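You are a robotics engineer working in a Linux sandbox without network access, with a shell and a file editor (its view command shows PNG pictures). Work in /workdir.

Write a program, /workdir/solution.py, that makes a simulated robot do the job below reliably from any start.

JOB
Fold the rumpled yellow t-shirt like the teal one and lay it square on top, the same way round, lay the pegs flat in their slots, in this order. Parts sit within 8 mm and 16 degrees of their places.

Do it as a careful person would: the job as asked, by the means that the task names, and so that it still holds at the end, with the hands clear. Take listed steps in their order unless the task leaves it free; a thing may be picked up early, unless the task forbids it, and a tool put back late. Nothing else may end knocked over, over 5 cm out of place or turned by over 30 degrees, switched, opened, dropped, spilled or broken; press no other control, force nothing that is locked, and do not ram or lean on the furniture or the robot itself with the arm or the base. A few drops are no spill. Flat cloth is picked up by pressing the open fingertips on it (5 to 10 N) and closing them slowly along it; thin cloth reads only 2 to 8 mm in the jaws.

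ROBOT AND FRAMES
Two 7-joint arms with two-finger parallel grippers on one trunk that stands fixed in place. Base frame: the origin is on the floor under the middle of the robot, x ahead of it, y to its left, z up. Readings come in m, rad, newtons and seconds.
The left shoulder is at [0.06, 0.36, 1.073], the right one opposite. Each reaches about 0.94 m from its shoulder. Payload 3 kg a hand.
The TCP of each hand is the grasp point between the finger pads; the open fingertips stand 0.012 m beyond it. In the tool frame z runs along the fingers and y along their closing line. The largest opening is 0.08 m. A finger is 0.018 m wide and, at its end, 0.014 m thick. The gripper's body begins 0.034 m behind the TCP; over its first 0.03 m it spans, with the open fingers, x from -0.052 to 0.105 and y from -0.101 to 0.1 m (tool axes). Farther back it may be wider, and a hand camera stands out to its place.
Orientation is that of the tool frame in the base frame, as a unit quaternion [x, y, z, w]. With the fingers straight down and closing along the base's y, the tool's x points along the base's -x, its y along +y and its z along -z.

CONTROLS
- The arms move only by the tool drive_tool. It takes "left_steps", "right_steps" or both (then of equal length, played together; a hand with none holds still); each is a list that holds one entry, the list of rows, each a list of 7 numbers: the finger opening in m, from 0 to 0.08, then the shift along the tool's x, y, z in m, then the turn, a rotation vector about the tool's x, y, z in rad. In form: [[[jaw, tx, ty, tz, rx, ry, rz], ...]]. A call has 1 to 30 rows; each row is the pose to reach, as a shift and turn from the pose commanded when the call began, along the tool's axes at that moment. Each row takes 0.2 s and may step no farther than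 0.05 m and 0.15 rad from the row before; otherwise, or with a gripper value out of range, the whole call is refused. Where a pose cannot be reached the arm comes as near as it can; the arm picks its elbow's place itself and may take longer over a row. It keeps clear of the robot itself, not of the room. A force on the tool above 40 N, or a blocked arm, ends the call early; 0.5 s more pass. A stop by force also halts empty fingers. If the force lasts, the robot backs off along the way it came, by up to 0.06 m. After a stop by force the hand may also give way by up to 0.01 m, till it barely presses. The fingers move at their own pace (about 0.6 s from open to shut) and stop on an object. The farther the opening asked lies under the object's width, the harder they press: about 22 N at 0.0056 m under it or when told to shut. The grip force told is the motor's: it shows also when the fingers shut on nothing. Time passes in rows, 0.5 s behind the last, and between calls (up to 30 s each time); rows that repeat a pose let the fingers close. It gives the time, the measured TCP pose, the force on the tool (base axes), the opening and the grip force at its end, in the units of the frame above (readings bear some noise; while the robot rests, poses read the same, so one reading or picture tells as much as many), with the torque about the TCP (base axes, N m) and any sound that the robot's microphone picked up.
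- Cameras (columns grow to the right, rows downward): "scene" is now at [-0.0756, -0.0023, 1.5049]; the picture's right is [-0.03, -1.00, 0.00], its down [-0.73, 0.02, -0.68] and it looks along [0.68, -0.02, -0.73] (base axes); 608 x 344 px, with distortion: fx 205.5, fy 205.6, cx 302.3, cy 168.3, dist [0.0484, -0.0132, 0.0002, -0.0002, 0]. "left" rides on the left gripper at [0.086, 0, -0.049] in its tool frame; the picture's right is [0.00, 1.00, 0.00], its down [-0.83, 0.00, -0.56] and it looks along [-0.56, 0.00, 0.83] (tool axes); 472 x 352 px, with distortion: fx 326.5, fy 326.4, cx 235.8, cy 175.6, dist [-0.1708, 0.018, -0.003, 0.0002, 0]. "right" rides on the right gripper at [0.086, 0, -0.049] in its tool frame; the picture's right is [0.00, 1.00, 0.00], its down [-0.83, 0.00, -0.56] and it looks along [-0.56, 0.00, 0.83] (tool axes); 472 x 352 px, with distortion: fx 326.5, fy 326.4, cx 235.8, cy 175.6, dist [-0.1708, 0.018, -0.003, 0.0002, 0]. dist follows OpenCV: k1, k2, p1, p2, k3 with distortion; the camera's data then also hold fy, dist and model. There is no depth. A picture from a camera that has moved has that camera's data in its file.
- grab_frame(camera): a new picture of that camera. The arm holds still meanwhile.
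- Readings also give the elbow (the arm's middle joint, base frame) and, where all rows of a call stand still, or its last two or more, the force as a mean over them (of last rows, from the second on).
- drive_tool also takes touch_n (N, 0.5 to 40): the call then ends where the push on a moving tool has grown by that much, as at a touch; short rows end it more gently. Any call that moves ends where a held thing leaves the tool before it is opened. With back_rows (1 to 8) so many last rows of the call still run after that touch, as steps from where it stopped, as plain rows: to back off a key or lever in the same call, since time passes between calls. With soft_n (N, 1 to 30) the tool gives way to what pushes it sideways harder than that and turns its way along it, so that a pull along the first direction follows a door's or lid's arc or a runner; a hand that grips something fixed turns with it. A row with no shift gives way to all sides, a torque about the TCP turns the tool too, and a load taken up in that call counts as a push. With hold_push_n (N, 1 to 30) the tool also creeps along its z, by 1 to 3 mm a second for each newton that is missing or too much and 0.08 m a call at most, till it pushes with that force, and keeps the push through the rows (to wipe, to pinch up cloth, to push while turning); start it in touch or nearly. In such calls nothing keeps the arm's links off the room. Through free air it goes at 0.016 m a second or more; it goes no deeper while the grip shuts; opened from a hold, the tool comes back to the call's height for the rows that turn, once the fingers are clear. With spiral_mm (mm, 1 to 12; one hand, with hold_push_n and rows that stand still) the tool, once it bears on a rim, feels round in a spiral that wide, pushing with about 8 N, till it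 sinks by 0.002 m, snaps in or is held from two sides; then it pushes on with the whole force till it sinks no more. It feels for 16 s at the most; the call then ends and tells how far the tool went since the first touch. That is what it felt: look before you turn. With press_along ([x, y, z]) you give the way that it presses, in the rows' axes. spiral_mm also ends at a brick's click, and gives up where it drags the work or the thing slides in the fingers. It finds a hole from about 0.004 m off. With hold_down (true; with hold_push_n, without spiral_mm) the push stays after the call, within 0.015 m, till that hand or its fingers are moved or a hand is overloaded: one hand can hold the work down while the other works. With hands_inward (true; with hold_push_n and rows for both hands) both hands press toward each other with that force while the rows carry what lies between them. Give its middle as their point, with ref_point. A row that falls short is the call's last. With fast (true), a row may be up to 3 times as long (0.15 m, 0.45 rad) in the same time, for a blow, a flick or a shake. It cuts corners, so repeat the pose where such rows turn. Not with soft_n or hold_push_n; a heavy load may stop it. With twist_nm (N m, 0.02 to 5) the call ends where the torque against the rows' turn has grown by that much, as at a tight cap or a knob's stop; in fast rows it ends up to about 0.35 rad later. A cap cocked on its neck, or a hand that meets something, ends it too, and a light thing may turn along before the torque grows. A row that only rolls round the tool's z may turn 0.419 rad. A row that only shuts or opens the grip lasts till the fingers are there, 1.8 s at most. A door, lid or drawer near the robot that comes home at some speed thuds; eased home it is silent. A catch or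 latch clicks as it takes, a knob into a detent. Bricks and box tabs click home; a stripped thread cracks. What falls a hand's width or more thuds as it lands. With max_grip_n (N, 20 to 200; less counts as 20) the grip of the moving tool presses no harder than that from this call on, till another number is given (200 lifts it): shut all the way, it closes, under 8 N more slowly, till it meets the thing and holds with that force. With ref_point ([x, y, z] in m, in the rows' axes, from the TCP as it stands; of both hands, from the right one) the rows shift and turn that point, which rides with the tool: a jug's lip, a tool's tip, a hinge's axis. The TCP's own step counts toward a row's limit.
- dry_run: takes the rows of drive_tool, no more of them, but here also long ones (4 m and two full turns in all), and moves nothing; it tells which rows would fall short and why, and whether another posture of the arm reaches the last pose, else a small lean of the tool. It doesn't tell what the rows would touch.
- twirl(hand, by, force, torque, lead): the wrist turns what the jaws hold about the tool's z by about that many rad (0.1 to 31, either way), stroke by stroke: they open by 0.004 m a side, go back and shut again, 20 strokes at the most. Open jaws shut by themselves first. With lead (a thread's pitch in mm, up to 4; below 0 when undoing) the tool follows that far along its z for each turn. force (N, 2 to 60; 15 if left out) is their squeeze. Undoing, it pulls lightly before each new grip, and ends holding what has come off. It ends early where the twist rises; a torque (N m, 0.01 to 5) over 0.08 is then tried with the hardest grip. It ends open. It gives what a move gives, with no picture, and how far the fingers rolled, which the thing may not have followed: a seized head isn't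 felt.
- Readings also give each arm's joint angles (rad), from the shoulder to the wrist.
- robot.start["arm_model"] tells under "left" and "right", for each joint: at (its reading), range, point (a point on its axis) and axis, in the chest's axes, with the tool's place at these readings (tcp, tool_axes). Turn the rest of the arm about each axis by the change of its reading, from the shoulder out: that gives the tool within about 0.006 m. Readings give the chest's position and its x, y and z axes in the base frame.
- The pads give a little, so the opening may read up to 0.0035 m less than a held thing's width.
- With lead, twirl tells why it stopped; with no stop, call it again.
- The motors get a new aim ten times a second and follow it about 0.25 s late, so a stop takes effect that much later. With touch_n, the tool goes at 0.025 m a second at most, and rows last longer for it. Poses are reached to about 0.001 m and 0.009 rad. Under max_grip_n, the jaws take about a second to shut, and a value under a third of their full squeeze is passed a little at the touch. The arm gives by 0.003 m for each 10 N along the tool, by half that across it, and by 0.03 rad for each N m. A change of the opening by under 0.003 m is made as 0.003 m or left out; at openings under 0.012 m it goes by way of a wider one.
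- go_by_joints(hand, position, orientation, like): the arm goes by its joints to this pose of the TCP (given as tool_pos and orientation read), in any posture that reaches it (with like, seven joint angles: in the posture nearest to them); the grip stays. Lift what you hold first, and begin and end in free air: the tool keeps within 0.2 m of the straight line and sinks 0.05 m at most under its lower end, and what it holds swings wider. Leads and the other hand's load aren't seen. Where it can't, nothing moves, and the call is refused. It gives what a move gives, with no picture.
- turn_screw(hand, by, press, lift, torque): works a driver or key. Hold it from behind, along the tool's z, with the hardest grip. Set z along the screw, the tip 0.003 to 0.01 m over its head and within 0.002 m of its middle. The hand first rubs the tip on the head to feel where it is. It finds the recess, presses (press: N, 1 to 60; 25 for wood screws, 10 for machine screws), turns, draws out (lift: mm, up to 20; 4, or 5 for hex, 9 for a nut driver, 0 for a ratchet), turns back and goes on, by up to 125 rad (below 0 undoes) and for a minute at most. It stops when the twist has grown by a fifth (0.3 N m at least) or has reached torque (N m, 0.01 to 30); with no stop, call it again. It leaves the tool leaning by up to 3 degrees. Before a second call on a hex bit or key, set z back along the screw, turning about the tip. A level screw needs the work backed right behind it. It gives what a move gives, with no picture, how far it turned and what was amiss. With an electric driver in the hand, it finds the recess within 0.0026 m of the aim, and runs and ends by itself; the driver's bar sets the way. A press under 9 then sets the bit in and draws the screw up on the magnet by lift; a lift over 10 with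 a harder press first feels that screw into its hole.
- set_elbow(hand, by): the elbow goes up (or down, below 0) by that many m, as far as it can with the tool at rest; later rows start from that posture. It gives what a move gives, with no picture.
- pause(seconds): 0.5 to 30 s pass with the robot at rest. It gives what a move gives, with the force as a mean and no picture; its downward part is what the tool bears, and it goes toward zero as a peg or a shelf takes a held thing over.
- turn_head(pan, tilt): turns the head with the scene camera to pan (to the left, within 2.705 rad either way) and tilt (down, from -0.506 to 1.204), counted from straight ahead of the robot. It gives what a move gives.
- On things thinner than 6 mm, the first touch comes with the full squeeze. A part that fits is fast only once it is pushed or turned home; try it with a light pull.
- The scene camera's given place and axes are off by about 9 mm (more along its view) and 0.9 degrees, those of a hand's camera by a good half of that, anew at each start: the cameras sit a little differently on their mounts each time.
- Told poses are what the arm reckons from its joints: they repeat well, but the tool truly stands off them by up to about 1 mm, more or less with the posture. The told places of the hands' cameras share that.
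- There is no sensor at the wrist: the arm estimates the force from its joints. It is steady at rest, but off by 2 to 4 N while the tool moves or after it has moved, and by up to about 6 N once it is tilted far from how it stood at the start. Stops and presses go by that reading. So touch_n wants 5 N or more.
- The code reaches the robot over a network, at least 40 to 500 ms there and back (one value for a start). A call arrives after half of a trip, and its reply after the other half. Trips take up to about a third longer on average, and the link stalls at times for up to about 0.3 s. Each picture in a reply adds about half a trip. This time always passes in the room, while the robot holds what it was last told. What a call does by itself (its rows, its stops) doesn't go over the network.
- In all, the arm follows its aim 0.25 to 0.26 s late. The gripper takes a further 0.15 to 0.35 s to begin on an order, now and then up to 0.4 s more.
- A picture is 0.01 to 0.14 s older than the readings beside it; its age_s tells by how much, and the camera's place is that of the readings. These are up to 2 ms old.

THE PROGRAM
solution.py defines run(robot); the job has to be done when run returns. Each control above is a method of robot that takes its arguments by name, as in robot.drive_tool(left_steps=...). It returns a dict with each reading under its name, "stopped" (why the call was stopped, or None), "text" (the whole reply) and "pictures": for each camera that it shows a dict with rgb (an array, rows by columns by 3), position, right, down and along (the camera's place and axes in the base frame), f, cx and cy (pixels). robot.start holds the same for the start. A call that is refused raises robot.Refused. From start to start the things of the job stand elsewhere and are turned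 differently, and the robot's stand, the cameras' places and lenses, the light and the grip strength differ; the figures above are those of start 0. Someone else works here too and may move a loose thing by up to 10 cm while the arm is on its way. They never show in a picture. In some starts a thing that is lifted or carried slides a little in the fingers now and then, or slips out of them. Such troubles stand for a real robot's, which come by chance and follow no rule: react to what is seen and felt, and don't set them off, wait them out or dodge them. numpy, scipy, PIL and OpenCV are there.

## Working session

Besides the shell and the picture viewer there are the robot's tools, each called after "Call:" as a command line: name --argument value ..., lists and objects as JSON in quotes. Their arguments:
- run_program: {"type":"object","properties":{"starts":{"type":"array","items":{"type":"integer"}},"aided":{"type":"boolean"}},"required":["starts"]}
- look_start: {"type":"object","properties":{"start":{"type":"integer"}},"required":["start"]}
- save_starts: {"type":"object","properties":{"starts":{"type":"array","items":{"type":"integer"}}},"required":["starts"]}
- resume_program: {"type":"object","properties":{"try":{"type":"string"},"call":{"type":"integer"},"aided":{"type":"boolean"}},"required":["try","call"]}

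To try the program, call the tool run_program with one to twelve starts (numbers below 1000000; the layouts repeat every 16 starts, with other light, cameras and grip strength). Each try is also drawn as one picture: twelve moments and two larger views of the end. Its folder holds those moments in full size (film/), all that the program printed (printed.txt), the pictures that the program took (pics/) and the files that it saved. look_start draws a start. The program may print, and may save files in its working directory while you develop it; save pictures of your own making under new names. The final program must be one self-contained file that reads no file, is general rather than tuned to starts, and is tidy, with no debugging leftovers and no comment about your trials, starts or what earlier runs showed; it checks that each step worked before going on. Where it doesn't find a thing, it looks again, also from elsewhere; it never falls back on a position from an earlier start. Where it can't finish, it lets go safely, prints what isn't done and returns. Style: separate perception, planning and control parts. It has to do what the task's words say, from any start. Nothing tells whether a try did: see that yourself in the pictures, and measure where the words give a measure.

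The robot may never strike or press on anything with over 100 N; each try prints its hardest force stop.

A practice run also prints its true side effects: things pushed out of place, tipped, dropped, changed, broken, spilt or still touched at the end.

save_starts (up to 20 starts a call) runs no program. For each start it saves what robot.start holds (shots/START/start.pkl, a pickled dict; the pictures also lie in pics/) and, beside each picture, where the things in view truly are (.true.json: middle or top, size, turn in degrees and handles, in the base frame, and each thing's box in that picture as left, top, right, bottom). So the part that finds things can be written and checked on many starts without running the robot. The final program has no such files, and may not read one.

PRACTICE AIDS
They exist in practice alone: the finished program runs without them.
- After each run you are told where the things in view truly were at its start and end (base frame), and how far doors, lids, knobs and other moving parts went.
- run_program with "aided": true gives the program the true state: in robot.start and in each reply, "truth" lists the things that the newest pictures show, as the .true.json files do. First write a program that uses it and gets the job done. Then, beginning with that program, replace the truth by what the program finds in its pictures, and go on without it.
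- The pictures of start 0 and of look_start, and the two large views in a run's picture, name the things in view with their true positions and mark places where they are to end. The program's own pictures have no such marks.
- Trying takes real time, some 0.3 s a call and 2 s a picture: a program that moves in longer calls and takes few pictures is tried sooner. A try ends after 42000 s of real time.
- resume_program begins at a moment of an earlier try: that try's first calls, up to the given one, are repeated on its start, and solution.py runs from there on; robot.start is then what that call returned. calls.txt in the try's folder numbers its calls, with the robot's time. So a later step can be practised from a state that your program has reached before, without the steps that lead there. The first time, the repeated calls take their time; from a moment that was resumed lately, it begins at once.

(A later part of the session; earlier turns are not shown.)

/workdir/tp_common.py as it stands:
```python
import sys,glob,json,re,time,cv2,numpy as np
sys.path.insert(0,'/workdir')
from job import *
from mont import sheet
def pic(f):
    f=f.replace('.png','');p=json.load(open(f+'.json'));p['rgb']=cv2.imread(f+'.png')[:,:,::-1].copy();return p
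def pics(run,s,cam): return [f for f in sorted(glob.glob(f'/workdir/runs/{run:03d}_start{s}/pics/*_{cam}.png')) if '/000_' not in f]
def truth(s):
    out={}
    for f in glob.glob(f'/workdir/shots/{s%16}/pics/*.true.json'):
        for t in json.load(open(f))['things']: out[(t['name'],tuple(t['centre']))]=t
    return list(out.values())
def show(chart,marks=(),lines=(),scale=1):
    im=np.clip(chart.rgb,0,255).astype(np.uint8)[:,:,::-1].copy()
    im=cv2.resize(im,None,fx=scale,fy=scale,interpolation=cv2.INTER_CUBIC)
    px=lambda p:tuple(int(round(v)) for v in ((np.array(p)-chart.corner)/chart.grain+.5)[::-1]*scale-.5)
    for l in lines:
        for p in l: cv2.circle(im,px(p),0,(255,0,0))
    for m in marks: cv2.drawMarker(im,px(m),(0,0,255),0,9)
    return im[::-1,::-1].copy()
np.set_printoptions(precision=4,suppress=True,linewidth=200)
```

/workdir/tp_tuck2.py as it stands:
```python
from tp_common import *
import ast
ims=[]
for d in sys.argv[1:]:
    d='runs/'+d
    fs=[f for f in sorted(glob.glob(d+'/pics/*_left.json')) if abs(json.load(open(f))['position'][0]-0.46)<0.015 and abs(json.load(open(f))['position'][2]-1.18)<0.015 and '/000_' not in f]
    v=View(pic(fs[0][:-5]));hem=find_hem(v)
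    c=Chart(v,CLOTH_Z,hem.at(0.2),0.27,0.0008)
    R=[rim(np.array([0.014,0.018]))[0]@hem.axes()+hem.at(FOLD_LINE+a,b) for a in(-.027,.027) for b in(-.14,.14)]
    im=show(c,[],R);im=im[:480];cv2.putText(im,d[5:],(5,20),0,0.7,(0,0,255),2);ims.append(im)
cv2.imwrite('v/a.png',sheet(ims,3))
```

Call:
run_program --starts '[80,81,82,83,84,85,86,87,88,89,90,91]' --aided true

```text
start 80: the program ran to its end; ended at 214 s after 146 calls; force stops 0; side effects: none; picture: runs/029_start80/film.png
truly, at the start (base frame, m): yellow t-shirt middle [0.821, -0.126, 0.772], its own corners (two of the hem, then the upper outer ends) [[0.742, -0.13, 0.741], [0.814, -0.122, 0.741], [0.87, -0.224, 0.741], [0.766, -0.049, 0.741]], the middle of its top edge [0.905, -0.148, 0.745], 21% lying open; peg holder middle [0.862, 0.3, 0.753], turned -92.0 degrees; red peg middle [0.747, 0.37, 0.754], turned -8.0 degrees; red peg middle [0.745, 0.304, 0.754], turned -178.0 degrees; red peg middle [0.742, 0.238, 0.754], turned 3.0 degrees; red peg middle [0.643, 0.348, 0.754], turned 167.0 degrees; red peg middle [0.64, 0.268, 0.754], turned -16.0 degrees
truly, at the end (base frame, m): yellow t-shirt middle [0.667, 0.078, 0.743], its own corners (two of the hem, then the upper outer ends) [[0.824, -0.033, 0.742], [0.541, -0.02, 0.703], [0.527, 0.108, 0.642], [0.854, 0.007, 0.755]], the middle of its top edge [0.654, 0.094, 0.746], 43% lying open; peg holder middle [0.858, 0.3, 0.753], turned -92.0 degrees; red peg middle [0.86, 0.368, 0.762], turned -3.0 degrees; red peg middle [0.857, 0.304, 0.762], turned -178.0 degrees; red peg middle [0.855, 0.232, 0.762], turned -2.0 degrees; red peg middle [0.859, 0.334, 0.762], turned 176.0 degrees; red peg middle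 [0.856, 0.267, 0.762], turned -2.0 degrees; cork mat middle [0.757, 0.304, 0.743], turned -92.0 degrees; folded teal t-shirt middle [0.782, -0.5, 0.777], turned -91.0 degrees; folded red t-shirt middle [0.78, -0.499, 0.756], turned -94.0 degrees; white laundry board middle [0.779, -0.497, 0.743], turned -93.0 degrees

start 81: the program ran to its end; ended at 166 s after 131 calls; force stops 0; side effects: none; picture: runs/029_start81/film.png
truly, at the start (base frame, m): yellow t-shirt middle [0.821, -0.126, 0.772], its own corners (two of the hem, then the upper outer ends) [[0.742, -0.13, 0.741], [0.814, -0.122, 0.741], [0.87, -0.225, 0.741], [0.766, -0.049, 0.741]], the middle of its top edge [0.905, -0.149, 0.745], 21% lying open; peg holder middle [0.864, 0.285, 0.753], turned -90.0 degrees; red peg middle [0.748, 0.352, 0.754], turned -6.0 degrees; red peg middle [0.747, 0.286, 0.754], turned -176.0 degrees; red peg middle [0.747, 0.22, 0.754], turned 5.0 degrees; red peg middle [0.645, 0.327, 0.754], turned 169.0 degrees; red peg middle [0.644, 0.247, 0.754], turned -14.0 degrees; cork mat middle [0.759, 0.286, 0.743], turned -90.0 degrees
truly, at the end (base frame, m): yellow t-shirt middle [0.821, -0.126, 0.772], its own corners (two of the hem, then the upper outer ends) [[0.742, -0.13, 0.741], [0.814, -0.122, 0.741], [0.87, -0.225, 0.741], [0.766, -0.049, 0.741]], the middle of its top edge [0.905, -0.149, 0.745], 21% lying open; peg holder middle [0.866, 0.285, 0.753], turned -92.0 degrees; red peg middle [0.862, 0.216, 0.762], turned -3.0 degrees; red peg middle [0.865, 0.253, 0.762], turned 179.0 degrees; red peg middle [0.866, 0.287, 0.762], turned -4.0 degrees; red peg middle [0.867, 0.353, 0.762], turned 178.0 degrees; red peg middle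 [0.867, 0.319, 0.762], turned -2.0 degrees; cork mat middle [0.759, 0.286, 0.743], turned -90.0 degrees; folded teal t-shirt middle [0.757, -0.46, 0.777], turned -71.0 degrees; folded red t-shirt middle [0.754, -0.455, 0.756], turned -74.0 degrees; white laundry board middle [0.753, -0.458, 0.743], turned -72.0 degrees; hall door lever middle [0.588, -0.834, 1.021], turned to -0.0 degrees (shut 0.0, open 40.0)
truly, parts that move: hall door lever turns from 0 (shut) to 40 (open) degrees: -0 at the start, -0 to -0 on the way, -0 at the end

start 82: the program ran to its end; ended at 211 s after 161 calls; force stops 0; side effects: none; picture: runs/029_start82/film.png
truly, at the start (base frame, m): yellow t-shirt middle [0.821, -0.126, 0.772], its own corners (two of the hem, then the upper outer ends) [[0.742, -0.13, 0.741], [0.814, -0.122, 0.741], [0.87, -0.224, 0.741], [0.766, -0.049, 0.741]], the middle of its top edge [0.905, -0.148, 0.745], 21% lying open; peg holder middle [0.863, 0.295, 0.753], turned -90.0 degrees; red peg middle [0.746, 0.361, 0.754], turned -6.0 degrees; red peg middle [0.746, 0.295, 0.754], turned -176.0 degrees; red peg middle [0.746, 0.229, 0.754], turned 5.0 degrees; red peg middle [0.643, 0.335, 0.754], turned 169.0 degrees; red peg middle [0.643, 0.255, 0.754], turned -14.0 degrees; cork mat middle [0.758, 0.295, 0.743], turned -90.0 degrees
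truly, at the end (base frame, m): yellow t-shirt middle [0.821, -0.126, 0.772], its own corners (two of the hem, then the upper outer ends) [[0.742, -0.13, 0.741], [0.814, -0.122, 0.741], [0.87, -0.224, 0.741], [0.766, -0.049, 0.741]], the middle of its top edge [0.905, -0.148, 0.745], 21% lying open; peg holder middle [0.863, 0.295, 0.753], turned -90.0 degrees; red peg middle [0.864, 0.366, 0.762], turned -5.0 degrees; red peg middle [0.862, 0.295, 0.762], turned -180.0 degrees; red peg middle [0.862, 0.225, 0.762], turned 0.0 degrees; red peg middle [0.863, 0.332, 0.762], turned -174.0 degrees; red peg middle [0.863, 0.263, 0.762], turned -2.0 degrees; cork mat middle [0.758, 0.295, 0.743], turned -90.0 degrees; folded teal t-shirt middle [0.73, -0.509, 0.777], turned -89.0 degrees; folded red t-shirt middle [0.729, -0.506, 0.756], turned -92.0 degrees; white laundry board middle [0.728, -0.506, 0.743], turned -90.0 degrees; hall door lever middle [0.589, -0.834, 1.021], turned to -0.0 degrees (shut 0.0, open 40.0)
truly, parts that move: hall door lever turns from 0 (shut) to 40 (open) degrees: -0 at the start, -0 to -0 on the way, -0 at the end

start 83: the program ran to its end; ended at 237 s after 172 calls; force stops 0; side effects: none; picture: runs/029_start83/film.png
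truly, at the start (base frame, m): yellow t-shirt middle [0.821, -0.126, 0.772], its own corners (two of the hem, then the upper outer ends) [[0.742, -0.13, 0.741], [0.814, -0.122, 0.741], [0.87, -0.224, 0.741], [0.766, -0.049, 0.741]], the middle of its top edge [0.905, -0.148, 0.745], 21% lying open; peg holder middle [0.863, 0.295, 0.753], turned -90.0 degrees; red peg middle [0.746, 0.361, 0.754], turned -6.0 degrees; red peg middle [0.746, 0.295, 0.754], turned -176.0 degrees; red peg middle [0.746, 0.229, 0.754], turned 5.0 degrees; red peg middle [0.643, 0.335, 0.754], turned 169.0 degrees; red peg middle [0.643, 0.255, 0.754], turned -14.0 degrees; cork mat middle [0.758, 0.295, 0.743], turned -90.0 degrees; folded teal t-shirt middle [0.729, -0.426, 0.777], turned -88.0 degrees; folded red t-shirt middle [0.728, -0.421, 0.756], turned -90.0 degrees; white laundry board middle [0.727, -0.423, 0.743], turned -89.0 degrees
truly, at the end (base frame, m): yellow t-shirt middle [0.667, 0.078, 0.744], its own corners (two of the hem, then the upper outer ends) [[0.822, -0.033, 0.742], [0.547, 0.003, 0.731], [0.525, 0.108, 0.654], [0.848, 0.007, 0.748]], the middle of its top edge [0.624, 0.047, 0.746], 43% lying open; peg holder middle [0.861, 0.295, 0.753], turned -90.0 degrees; red peg middle [0.861, 0.364, 0.762], turned 0.0 degrees; red peg middle [0.861, 0.299, 0.762], turned -174.0 degrees; red peg middle [0.86, 0.226, 0.762], turned 1.0 degrees; red peg middle [0.86, 0.33, 0.762], turned 178.0 degrees; red peg middle [0.86, 0.261, 0.762], turned 2.0 degrees; cork mat middle [0.758, 0.295, 0.743], turned -90.0 degrees; folded teal t-shirt middle [0.729, -0.426, 0.777], turned -88.0 degrees; folded red t-shirt middle [0.728, -0.421, 0.756], turned -90.0 degrees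; white laundry board middle [0.727, -0.423, 0.743], turned -89.0 degrees; hall door lever middle [0.589, -0.834, 1.021], turned to -0.0 degrees (shut 0.0, open 40.0)
truly, parts that move: hall door lever turns from 0 (shut) to 40 (open) degrees: -0 at the start, -0 to -0 on the way, -0 at the end

start 84: the program ran to its end; ended at 212 s after 141 calls; force stops 0; side effects: none; picture: runs/029_start84/film.png
truly, at the start (base frame, m): yellow t-shirt middle [0.821, -0.126, 0.772], its own corners (two of the hem, then the upper outer ends) [[0.742, -0.13, 0.741], [0.814, -0.122, 0.741], [0.87, -0.225, 0.741], [0.766, -0.049, 0.741]], the middle of its top edge [0.905, -0.149, 0.745], 21% lying open; peg holder middle [0.863, 0.295, 0.753], turned -90.0 degrees; red peg middle [0.746, 0.361, 0.754], turned -6.0 degrees; red peg middle [0.746, 0.295, 0.754], turned -176.0 degrees; red peg middle [0.746, 0.229, 0.754], turned 5.0 degrees; red peg middle [0.643, 0.335, 0.754], turned 169.0 degrees; red peg middle [0.643, 0.255, 0.754], turned -14.0 degrees; cork mat middle [0.758, 0.295, 0.743], turned -90.0 degrees
truly, at the end (base frame, m): yellow t-shirt middle [0.675, 0.057, 0.742], its own corners (two of the hem, then the upper outer ends) [[0.828, -0.029, 0.742], [0.549, 0.003, 0.747], [0.525, 0.033, 0.644], [0.875, 0.044, 0.757]], the middle of its top edge [0.67, -0.066, 0.742], 50% lying open; peg holder middle [0.86, 0.295, 0.753], turned -90.0 degrees; red peg middle [0.858, 0.363, 0.762], turned 0.0 degrees; red peg middle [0.859, 0.298, 0.762], turned -177.0 degrees; red peg middle [0.859, 0.227, 0.762], turned 1.0 degrees; red peg middle [0.859, 0.328, 0.762], turned 178.0 degrees; red peg middle [0.86, 0.263, 0.762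], turned 0.0 degrees; cork mat middle [0.758, 0.295, 0.743], turned -90.0 degrees; folded teal t-shirt middle [0.759, -0.509, 0.777], turned -89.0 degrees; folded red t-shirt middle [0.758, -0.506, 0.756], turned -91.0 degrees; white laundry board middle [0.757, -0.506, 0.743], turned -90.0 degrees

start 85: the program ran to its end; ended at 270 s after 147 calls; force stops 0; side effects: none; picture: runs/029_start85/film.png
truly, at the start (base frame, m): yellow t-shirt middle [0.821, -0.126, 0.772], its own corners (two of the hem, then the upper outer ends) [[0.742, -0.13, 0.741], [0.814, -0.122, 0.741], [0.87, -0.224, 0.741], [0.766, -0.049, 0.741]], the middle of its top edge [0.905, -0.148, 0.745], 21% lying open; peg holder middle [0.863, 0.29, 0.753], turned -90.0 degrees; red peg middle [0.746, 0.356, 0.754], turned -6.0 degrees; red peg middle [0.746, 0.29, 0.754], turned -176.0 degrees; red peg middle [0.746, 0.224, 0.754], turned 5.0 degrees; red peg middle [0.643, 0.33, 0.754], turned 169.0 degrees; red peg middle [0.643, 0.25, 0.754], turned -14.0 degrees; cork mat middle [0.758, 0.29, 0.743], turned -90.0 degrees; folded teal t-shirt middle [0.78, -0.445, 0.777], turned -87.0 degrees; folded red t-shirt middle [0.78, -0.44, 0.756], turned -89.0 degrees; white laundry board middle [0.777, -0.442, 0.743], turned -88.0 degrees
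truly, at the end (base frame, m): yellow t-shirt middle [0.675, 0.056, 0.742], its own corners (two of the hem, then the upper outer ends) [[0.831, -0.027, 0.742], [0.542, -0.026, 0.709], [0.527, 0.033, 0.64], [0.873, 0.03, 0.748]], the middle of its top edge [0.668, -0.062, 0.742], 49% lying open; peg holder middle [0.86, 0.291, 0.753], turned -91.0 degrees; red peg middle [0.86, 0.363, 0.762], turned -6.0 degrees; red peg middle [0.858, 0.292, 0.762], turned 179.0 degrees; red peg middle [0.857, 0.222, 0.762], turned -1.0 degrees; red peg middle [0.859, 0.326, 0.762], turned 180.0 degrees; red peg middle [0.857, 0.257, 0.762], turned 1.0 degrees; cork mat middle [0.758, 0.29, 0.743], turned -90.0 degrees; folded teal t-shirt middle [0.78, -0.445, 0.777], turned -87.0 degrees; folded red t-shirt middle [0.78, -0.44, 0.756], turned -89.0 degrees; white laundry board middle [0.777, -0.442, 0.743], turned -88.0 degrees

start 86: the program ran to its end; ended at 261 s after 160 calls; force stops 0; side effects: none; picture: runs/029_start86/film.png
truly, at the start (base frame, m): yellow t-shirt middle [0.821, -0.126, 0.772], its own corners (two of the hem, then the upper outer ends) [[0.742, -0.13, 0.741], [0.814, -0.122, 0.741], [0.87, -0.224, 0.741], [0.766, -0.049, 0.741]], the middle of its top edge [0.905, -0.148, 0.745], 21% lying open; peg holder middle [0.861, 0.264, 0.753], turned -92.0 degrees; red peg middle [0.746, 0.333, 0.754], turned -8.0 degrees; red peg middle [0.745, 0.267, 0.754], turned -178.0 degrees; red peg middle [0.743, 0.201, 0.754], turned 3.0 degrees; red peg middle [0.643, 0.31, 0.754], turned 167.0 degrees; red peg middle [0.64, 0.23, 0.754], turned -16.0 degrees
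truly, at the end (base frame, m): yellow t-shirt middle [0.676, 0.055, 0.74], its own corners (two of the hem, then the upper outer ends) [[0.842, -0.017, 0.742], [0.546, -0.028, 0.719], [0.53, 0.033, 0.634], [0.884, 0.041, 0.745]], the middle of its top edge [0.661, -0.065, 0.742], 49% lying open; peg holder middle [0.86, 0.264, 0.753], turned -92.0 degrees; red peg middle [0.861, 0.336, 0.762], turned -5.0 degrees; red peg middle [0.859, 0.268, 0.762], turned -176.0 degrees; red peg middle [0.856, 0.197, 0.762], turned -1.0 degrees; red peg middle [0.859, 0.299, 0.762], turned 177.0 degrees; red peg middle [0.858, 0.231, 0.762], turned -1.0 degrees; cork mat middle [0.757, 0.267, 0.743], turned -92.0 degrees; folded teal t-shirt middle [0.731, -0.473, 0.777], turned -82.0 degrees; folded red t-shirt middle [0.73, -0.464, 0.756], turned -84.0 degrees; white laundry board middle [0.727, -0.47, 0.743], turned -83.0 degrees; hall door lever middle [0.589, -0.834, 1.021], turned to -0.0 degrees (shut 0.0, open 40.0)
truly, parts that move: hall door lever turns from 0 (shut) to 40 (open) degrees: -0 at the start, -0 to -0 on the way, -0 at the end

start 87: the program ran to its end; ended at 244 s after 171 calls; force stops 0; side effects: none; picture: runs/029_start87/film.png
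truly, at the start (base frame, m): yellow t-shirt middle [0.821, -0.126, 0.772], its own corners (two of the hem, then the upper outer ends) [[0.742, -0.13, 0.741], [0.814, -0.122, 0.741], [0.87, -0.224, 0.741], [0.766, -0.049, 0.741]], the middle of its top edge [0.905, -0.148, 0.745], 21% lying open; peg holder middle [0.863, 0.295, 0.753], turned -90.0 degrees; red peg middle [0.746, 0.361, 0.754], turned -6.0 degrees; red peg middle [0.746, 0.295, 0.754], turned -176.0 degrees; red peg middle [0.746, 0.229, 0.754], turned 5.0 degrees; red peg middle [0.643, 0.335, 0.754], turned 169.0 degrees; red peg middle [0.643, 0.255, 0.754], turned -14.0 degrees
truly, at the end (base frame, m): yellow t-shirt middle [0.685, 0.054, 0.747], its own corners (two of the hem, then the upper outer ends) [[0.843, -0.007, 0.742], [0.546, 0.014, 0.741], [0.543, 0.047, 0.651], [0.872, 0.044, 0.749]], the middle of its top edge [0.679, -0.062, 0.742], 47% lying open; peg holder middle [0.861, 0.295, 0.753], turned -90.0 degrees; red peg middle [0.86, 0.364, 0.762], turned 0.0 degrees; red peg middle [0.86, 0.295, 0.762], turned -180.0 degrees; red peg middle [0.86, 0.227, 0.762], turned 0.0 degrees; red peg middle [0.86, 0.333, 0.762], turned -173.0 degrees; red peg middle [0.86, 0.263, 0.762], turned 0.0 degrees; cork mat middle [0.758, 0.295, 0.743], turned -90.0 degrees; folded teal t-shirt middle [0.769, -0.453, 0.777], turned -81.0 degrees; folded red t-shirt middle [0.769, -0.444, 0.756], turned -83.0 degrees; white laundry board middle [0.766, -0.45, 0.743], turned -82.0 degrees; hall door lever middle [0.589, -0.834, 1.021], turned to -0.0 degrees (shut 0.0, open 40.0)
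truly, parts that move: hall door lever turns from 0 (shut) to 40 (open) degrees: -0 at the start, -0 to -0 on the way, -0 at the end

start 88: the program ran to its end; ended at 454 s after 276 calls; force stops 0; side effects: none; picture: runs/029_start88/film.png
truly, at the start (base frame, m): yellow t-shirt middle [0.821, -0.126, 0.772], its own corners (two of the hem, then the upper outer ends) [[0.742, -0.13, 0.741], [0.814, -0.122, 0.741], [0.87, -0.225, 0.741], [0.766, -0.049, 0.741]], the middle of its top edge [0.905, -0.149, 0.745], 21% lying open; peg holder middle [0.863, 0.295, 0.753], turned -90.0 degrees; red peg middle [0.746, 0.361, 0.754], turned -6.0 degrees; red peg middle [0.746, 0.295, 0.754], turned -176.0 degrees; red peg middle [0.746, 0.229, 0.754], turned 5.0 degrees; red peg middle [0.643, 0.335, 0.754], turned 169.0 degrees; red peg middle [0.643, 0.255, 0.754], turned -14.0 degrees; cork mat middle [0.758, 0.295, 0.743], turned -90.0 degrees
truly, at the end (base frame, m): yellow t-shirt middle [0.673, 0.066, 0.739], its own corners (two of the hem, then the upper outer ends) [[0.843, 0.0, 0.742], [0.545, -0.017, 0.739], [0.515, 0.037, 0.63], [0.867, 0.044, 0.742]], the middle of its top edge [0.655, -0.055, 0.742], 48% lying open; peg holder middle [0.861, 0.294, 0.753], turned -91.0 degrees; red peg middle [0.861, 0.363, 0.762], turned 0.0 degrees; red peg middle [0.861, 0.294, 0.762], turned 179.0 degrees; red peg middle [0.86, 0.226, 0.762], turned -1.0 degrees; red peg middle [0.861, 0.324, 0.762], turned 174.0 degrees; red peg middle [0.859, 0.261, 0.762], turned 0.0 degrees; cork mat middle [0.758, 0.295, 0.743], turned -90.0 degrees; folded teal t-shirt middle [0.763, -0.5, 0.777], turned -101.0 degrees; folded red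 t-shirt middle [0.761, -0.5, 0.756], turned -104.0 degrees; white laundry board middle [0.76, -0.496, 0.743], turned -102.0 degrees; hall door lever middle [0.588, -0.834, 1.021], turned to -0.0 degrees (shut 0.0, open 40.0)
truly, parts that move: hall door lever turns from 0 (shut) to 40 (open) degrees: -0 at the start, -0 to -0 on the way, -0 at the end

start 89: the program ran to its end; ended at 215 s after 146 calls; force stops 0; side effects: none; picture: runs/029_start89/film.png
truly, at the start (base frame, m): yellow t-shirt middle [0.821, -0.126, 0.772], its own corners (two of the hem, then the upper outer ends) [[0.742, -0.13, 0.741], [0.814, -0.122, 0.741], [0.87, -0.224, 0.741], [0.766, -0.049, 0.741]], the middle of its top edge [0.905, -0.148, 0.745], 21% lying open; peg holder middle [0.857, 0.293, 0.753], turned -96.0 degrees; red peg middle [0.748, 0.371, 0.754], turned -12.0 degrees; red peg middle [0.74, 0.305, 0.754], turned 178.0 degrees; red peg middle [0.733, 0.239, 0.754], turned -1.0 degrees; red peg middle [0.642, 0.356, 0.754], turned 163.0 degrees; red peg middle [0.634, 0.276, 0.754], turned -20.0 degrees; cork mat middle [0.752, 0.304, 0.743], turned -96.0 degrees
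truly, at the end (base frame, m): yellow t-shirt middle [0.663, 0.079, 0.745], its own corners (two of the hem, then the upper outer ends) [[0.82, -0.035, 0.742], [0.548, -0.015, 0.699], [0.517, 0.12, 0.659], [0.843, 0.0, 0.748]], the middle of its top edge [0.607, 0.053, 0.746], 42% lying open; peg holder middle [0.855, 0.293, 0.753], turned -96.0 degrees; red peg middle [0.861, 0.361, 0.762], turned -6.0 degrees; red peg middle [0.854, 0.297, 0.762], turned 179.0 degrees; red peg middle [0.845, 0.225, 0.762], turned -7.0 degrees; red peg middle [0.858, 0.331, 0.762], turned -180.0 degrees; red peg middle [0.85, 0.26, 0.762], turned -5.0 degrees; cork mat middle [0.752, 0.304, 0.743], turned -96.0 degrees; folded teal t-shirt middle [0.772, -0.488, 0.777], turned -107.0 degrees; folded red t-shirt middle [0.771, -0.484, 0.756], turned -110.0 degrees; white laundry board middle [0.771, -0.485, 0.743], turned -108.0 degrees; hall door lever middle [0.589, -0.834, 1.021], turned to -0.0 degrees (shut 0.0, open 40.0)
truly, parts that move: hall door lever turns from 0 (shut) to 40 (open) degrees: -0 at the start, -0 to -0 on the way, -0 at the end

start 90: the program ran to its end; ended at 367 s after 256 calls; force stops 0; side effects: none; picture: runs/029_start90/film.png
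truly, at the start (base frame, m): yellow t-shirt middle [0.821, -0.126, 0.772], its own corners (two of the hem, then the upper outer ends) [[0.742, -0.13, 0.741], [0.814, -0.122, 0.741], [0.87, -0.224, 0.741], [0.766, -0.049, 0.741]], the middle of its top edge [0.905, -0.148, 0.745], 21% lying open; peg holder middle [0.861, 0.27, 0.753], turned -95.0 degrees; red peg middle [0.751, 0.347, 0.754], turned -11.0 degrees; red peg middle [0.745, 0.281, 0.754], turned 179.0 degrees; red peg middle [0.739, 0.215, 0.754], turned 0.0 degrees; red peg middle [0.646, 0.331, 0.754], turned 164.0 degrees; red peg middle [0.638, 0.251, 0.754], turned -19.0 degrees; cork mat middle [0.757, 0.28, 0.743], turned -95.0 degrees
truly, at the end (base frame, m): yellow t-shirt middle [0.821, -0.126, 0.772], its own corners (two of the hem, then the upper outer ends) [[0.742, -0.13, 0.741], [0.814, -0.122, 0.741], [0.87, -0.224, 0.741], [0.766, -0.049, 0.741]], the middle of its top edge [0.905, -0.148, 0.745], 21% lying open; peg holder middle [0.86, 0.269, 0.753], turned -96.0 degrees; red peg middle [0.866, 0.338, 0.762], turned -6.0 degrees; red peg middle [0.858, 0.27, 0.762], turned 174.0 degrees; red peg middle [0.851, 0.201, 0.762], turned -6.0 degrees; red peg middle [0.863, 0.307, 0.762], turned 179.0 degrees; red peg middle [0.855, 0.236, 0.762], turned -5.0 degrees; cork mat middle [0.757, 0.28, 0.743], turned -95.0 degrees; folded teal t-shirt middle [0.766, -0.501, 0.777], turned -89.0 degrees; folded red t-shirt middle [0.765, -0.497, 0.756], turned -91.0 degrees; white laundry board middle [0.764, -0.498, 0.743], turned -90.0 degrees; hall door lever middle [0.589, -0.834, 1.021], turned to -0.0 degrees (shut 0.0, open 40.0)
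truly, parts that move: hall door lever turns from 0 (shut) to 40 (open) degrees: -0 at the start, -0 to -0 on the way, -0 at the end

start 91: the program ran to its end; ended at 312 s after 221 calls; force stops 0; side effects: none; picture: runs/029_start91/film.png
truly, at the start (base frame, m): yellow t-shirt middle [0.821, -0.126, 0.772], its own corners (two of the hem, then the upper outer ends) [[0.742, -0.13, 0.741], [0.814, -0.122, 0.741], [0.87, -0.225, 0.741], [0.766, -0.049, 0.741]], the middle of its top edge [0.905, -0.149, 0.745], 21% lying open; peg holder middle [0.863, 0.304, 0.753], turned -96.0 degrees; red peg middle [0.754, 0.382, 0.754], turned -12.0 degrees; red peg middle [0.747, 0.317, 0.754], turned 178.0 degrees; red peg middle [0.739, 0.251, 0.754], turned -1.0 degrees; red peg middle [0.649, 0.368, 0.754], turned 163.0 degrees; red peg middle [0.64, 0.289, 0.754], turned -20.0 degrees; cork mat middle [0.759, 0.316, 0.743], turned -96.0 degrees
truly, at the end (base frame, m): yellow t-shirt middle [0.821, -0.126, 0.772], its own corners (two of the hem, then the upper outer ends) [[0.742, -0.13, 0.741], [0.814, -0.122, 0.741], [0.87, -0.225, 0.741], [0.766, -0.049, 0.741]], the middle of its top edge [0.905, -0.149, 0.745], 21% lying open; peg holder middle [0.864, 0.303, 0.753], turned -97.0 degrees; red peg middle [0.755, 0.384, 0.754], turned -8.0 degrees; red peg middle [0.786, 0.36, 0.754], turned -173.0 degrees; red peg middle [0.867, 0.337, 0.762], turned -7.0 degrees; red peg middle [0.862, 0.303, 0.762], turned 173.0 degrees; red peg middle [0.871, 0.372, 0.762], turned -7.0 degrees; cork mat middle [0.759, 0.316, 0.743], turned -96.0 degrees; folded teal t-shirt middle [0.761, -0.467, 0.777], turned -75.0 degrees; folded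 red t-shirt middle [0.759, -0.458, 0.756], turned -78.0 degrees; white laundry board middle [0.757, -0.465, 0.743], turned -77.0 degrees
```

```bash
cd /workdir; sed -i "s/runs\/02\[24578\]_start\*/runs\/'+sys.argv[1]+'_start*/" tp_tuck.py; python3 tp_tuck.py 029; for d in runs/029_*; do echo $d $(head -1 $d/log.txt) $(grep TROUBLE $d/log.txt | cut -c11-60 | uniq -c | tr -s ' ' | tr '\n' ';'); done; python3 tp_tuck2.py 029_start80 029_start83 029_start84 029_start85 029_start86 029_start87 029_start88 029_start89
```

```text
029_start80 hem 0.585 1 D [336 333 307 298 294] print 239 sl 0027 0029 |  l41r51 l37r48 = find_half_fold (None, [[ | gap 10
029_start83 hem 0.575 1 D [323 320 219 296 296] print 235 sl 0024 0019 |  l35r38 l35r35 = find_half_fold (None, [[ | gap 10
029_start84 hem 0.562 -0 D [336 332 319 318 316] print 236 sl 0026 0027 |  l38r45 l35r42 = find_half_fold (('[0.670 | gap 10
029_start85 hem 0.580 -1 D [350 337 322 300 306] print 226 sl 0027 0027 |  l42r24 l39r24 = find_half_fold (('[0.671 | gap 10
029_start86 hem 0.580 -2 D [348 348 332 302 324] print 235 sl 0028 0034 |  l39r39 l37r36 = find_half_fold (('[0.665 | gap 10
029_start87 hem 0.584 -0 D [316 315 217 303 304] print 234 sl 0023 0023 |  l39r25 l39r14 = find_half_fold (('[0.674 | gap 10
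029_start88 hem 0.576 1 D [343 336 317 317 315] print 239 sl 0027 0024 |  l37r34 l37r34 = find_half_fold (('[0.658 | gap 10
029_start89 hem 0.591 2 D [328 319 283 288 293] print 236 sl 0026 0027 |  l43r61 l39r51 = find_half_fold (None, [[ | gap 10
runs/029_start80 VAR (0.035, 0.018, 0, 0.41, 0.88, 0) 1 cannot see the shirt folded in half;
runs/029_start81 VAR (0.045, 0.028, 0, 0.39, 0.89, 0) 1 the sleeves are not where they were;
runs/029_start82 VAR (0.055, 0.038, 0, 0.38, 0.89, 0) 1 the sleeves are not where they were;
runs/029_start83 VAR (0.023, 0.008, 0, 0.43, 0.87, 0) 1 cannot see the shirt folded in half;
runs/029_start84 VAR (0.015, 0, 0, 0.43, 0.87, 0)
runs/029_start85 VAR (0.023, 0, 0, 0.39, 0.89, 0) 1 a peg is not where it was;
runs/029_start86 VAR (0.023, 0, 0, 0.35, 0.9, 0) 1 a peg was missed;
runs/029_start87 VAR (0.023, 0, 0, 0.43, 0.87, -30)
runs/029_start88 VAR (0.023, 0, 0, 0.43, 0.87, 35) 1 not all pegs lie in their slots;
runs/029_start89 VAR (0.035, 0.018, 0, 0.37, 0.9, 0) 1 cannot see the shirt folded in half;
runs/029_start90 VAR (0.03, 0.012, 40, 0.42, 0.875, 0) 1 the sleeves are not where they were; 1 a peg is not where it was; 1 not all pegs lie in their slots;
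runs/029_start91 VAR (0.03, 0.008, -45, 0.42, 0.875, 0) 1 the left hand did not arrive; 6 a peg is not where it was; 1 not all pegs lie in their slots;
```

View /workdir/v/a.png

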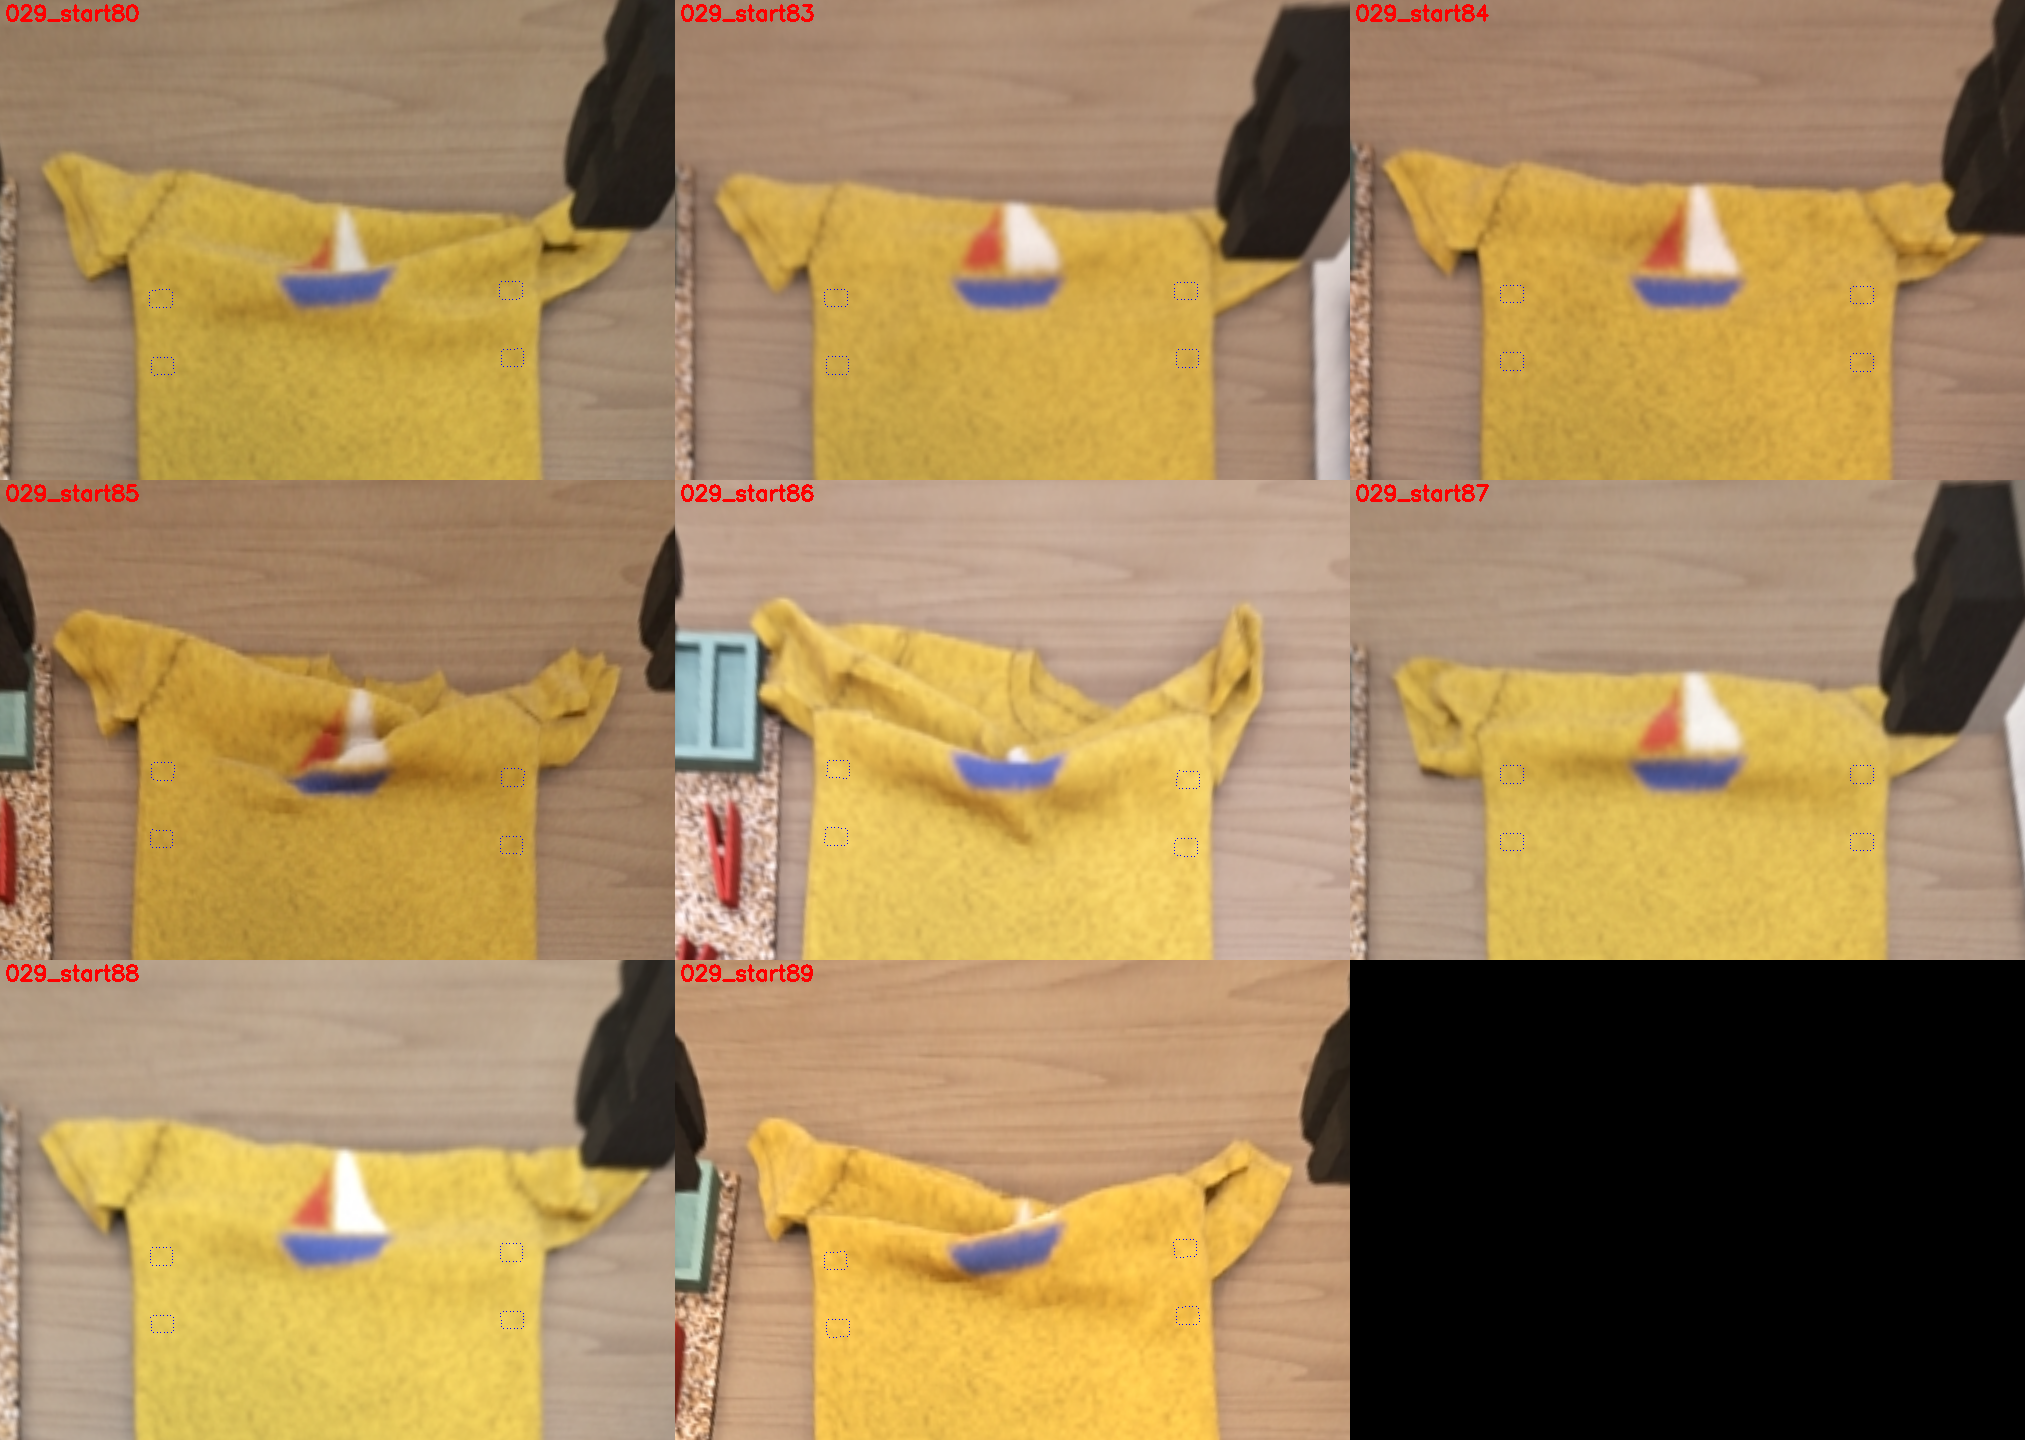

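```bash
cd /workdir; ls; cat solution.py; wc -l src/*.py
```

```text
__pycache__
base11.py
base8.py
build.sh
cam.py
colstat.py
dev.py
job.py
kin.py
lg.sh
mont.py
pics
runs
shots
show.py
sl.sh
solution.py
spy.py
src
st.py
start0
t1.py
t2.py
t67.py
tp_board.py
tp_cal.py
tp_cal2.py
tp_common.py
tp_design.py
tp_dir.py
tp_hold.py
tp_leave.py
tp_open.py
tp_peg.py
tp_pile.py
tp_plan.py
tp_push.py
tp_shirt.py
tp_teal.py
tp_tuck.py
tp_tuck2.py
tr.py
v
import sys; sys.path.insert(0,'/workdir')
import job,spy,traceback,numpy as np
from job import *
V=[(.035,.018,0,.41,.88,0),(.045,.028,0,.39,.89,0),(.055,.038,0,.38,.89,0),(.023,.008,0,.43,.87,0),(.015,0,0,.43,.87,0),(.023,0,0,.39,.89,0),
   (.023,0,0,.35,.90,0),(.023,0,0,.43,.87,-30),(.023,0,0,.43,.87,35),(.035,.018,0,.37,.90,0),(.03,.012,40,.42,.875,0),(.03,.008,-45,.42,.875,0)]
def run(robot):
    R=spy.Spy(robot);spy.instrument(job,R);s=spy.start_no()
    bite,delta,dyaw,span,xend,rtoe=V[s-80];print('VAR',V[s-80])
    def sleeve_grips(sleeves):
        grips={}
        for hand,tip in sleeves.items():
            xy=tip.at(.016) if hand=='left' else tip.at(bite,-delta)
            yaw=heading(xy-SHOULDER[hand][:2])+(dyaw if hand=='right' else 0)
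            for lean in range(18,40,2):
                p=tips_at(xy,TABLE_Z,yaw,lean)
                if stretch(hand,p)<0.703: break
            grips[hand]=p
        return grips
    def spreading_path(grips):
        path=[{hand:within_reach(hand,grip.shifted(-0.04,0.03*SIDES[hand],0.095)) for hand,grip in grips.items()}]
        for x,z,sp,toe,lean in [(0.58,1.15,span-.07,25,15),(0.48,1.12+(xend-.87),span,25,10),(0.50,0.98+(xend-.87),span,25,10),(0.66,0.86,span,15,10),(xend,0.80,span-.01,5,25)]:
            path.append(both_hands(Spot(np.array([x,0.155-span/2]),90),z,sp,(-90-toe,lean),(-90+toe+rtoe,lean)))
        return path
    job.sleeve_grips=sleeve_grips;job.spreading_path=spreading_path
    job.fold_shirt=lambda arms:(job.halve_shirt(arms,job.spread_shirt(arms)),arms.move('left',REST['left']))
    try: job.run(R)
    except Exception: print(traceback.format_exc())
    print('END',R.maxe)
   69 src/1_head.py
  458 src/2_perception.py
  323 src/3_planning.py
  106 src/4_control.py
  250 src/5_job.py
 1206 total
```

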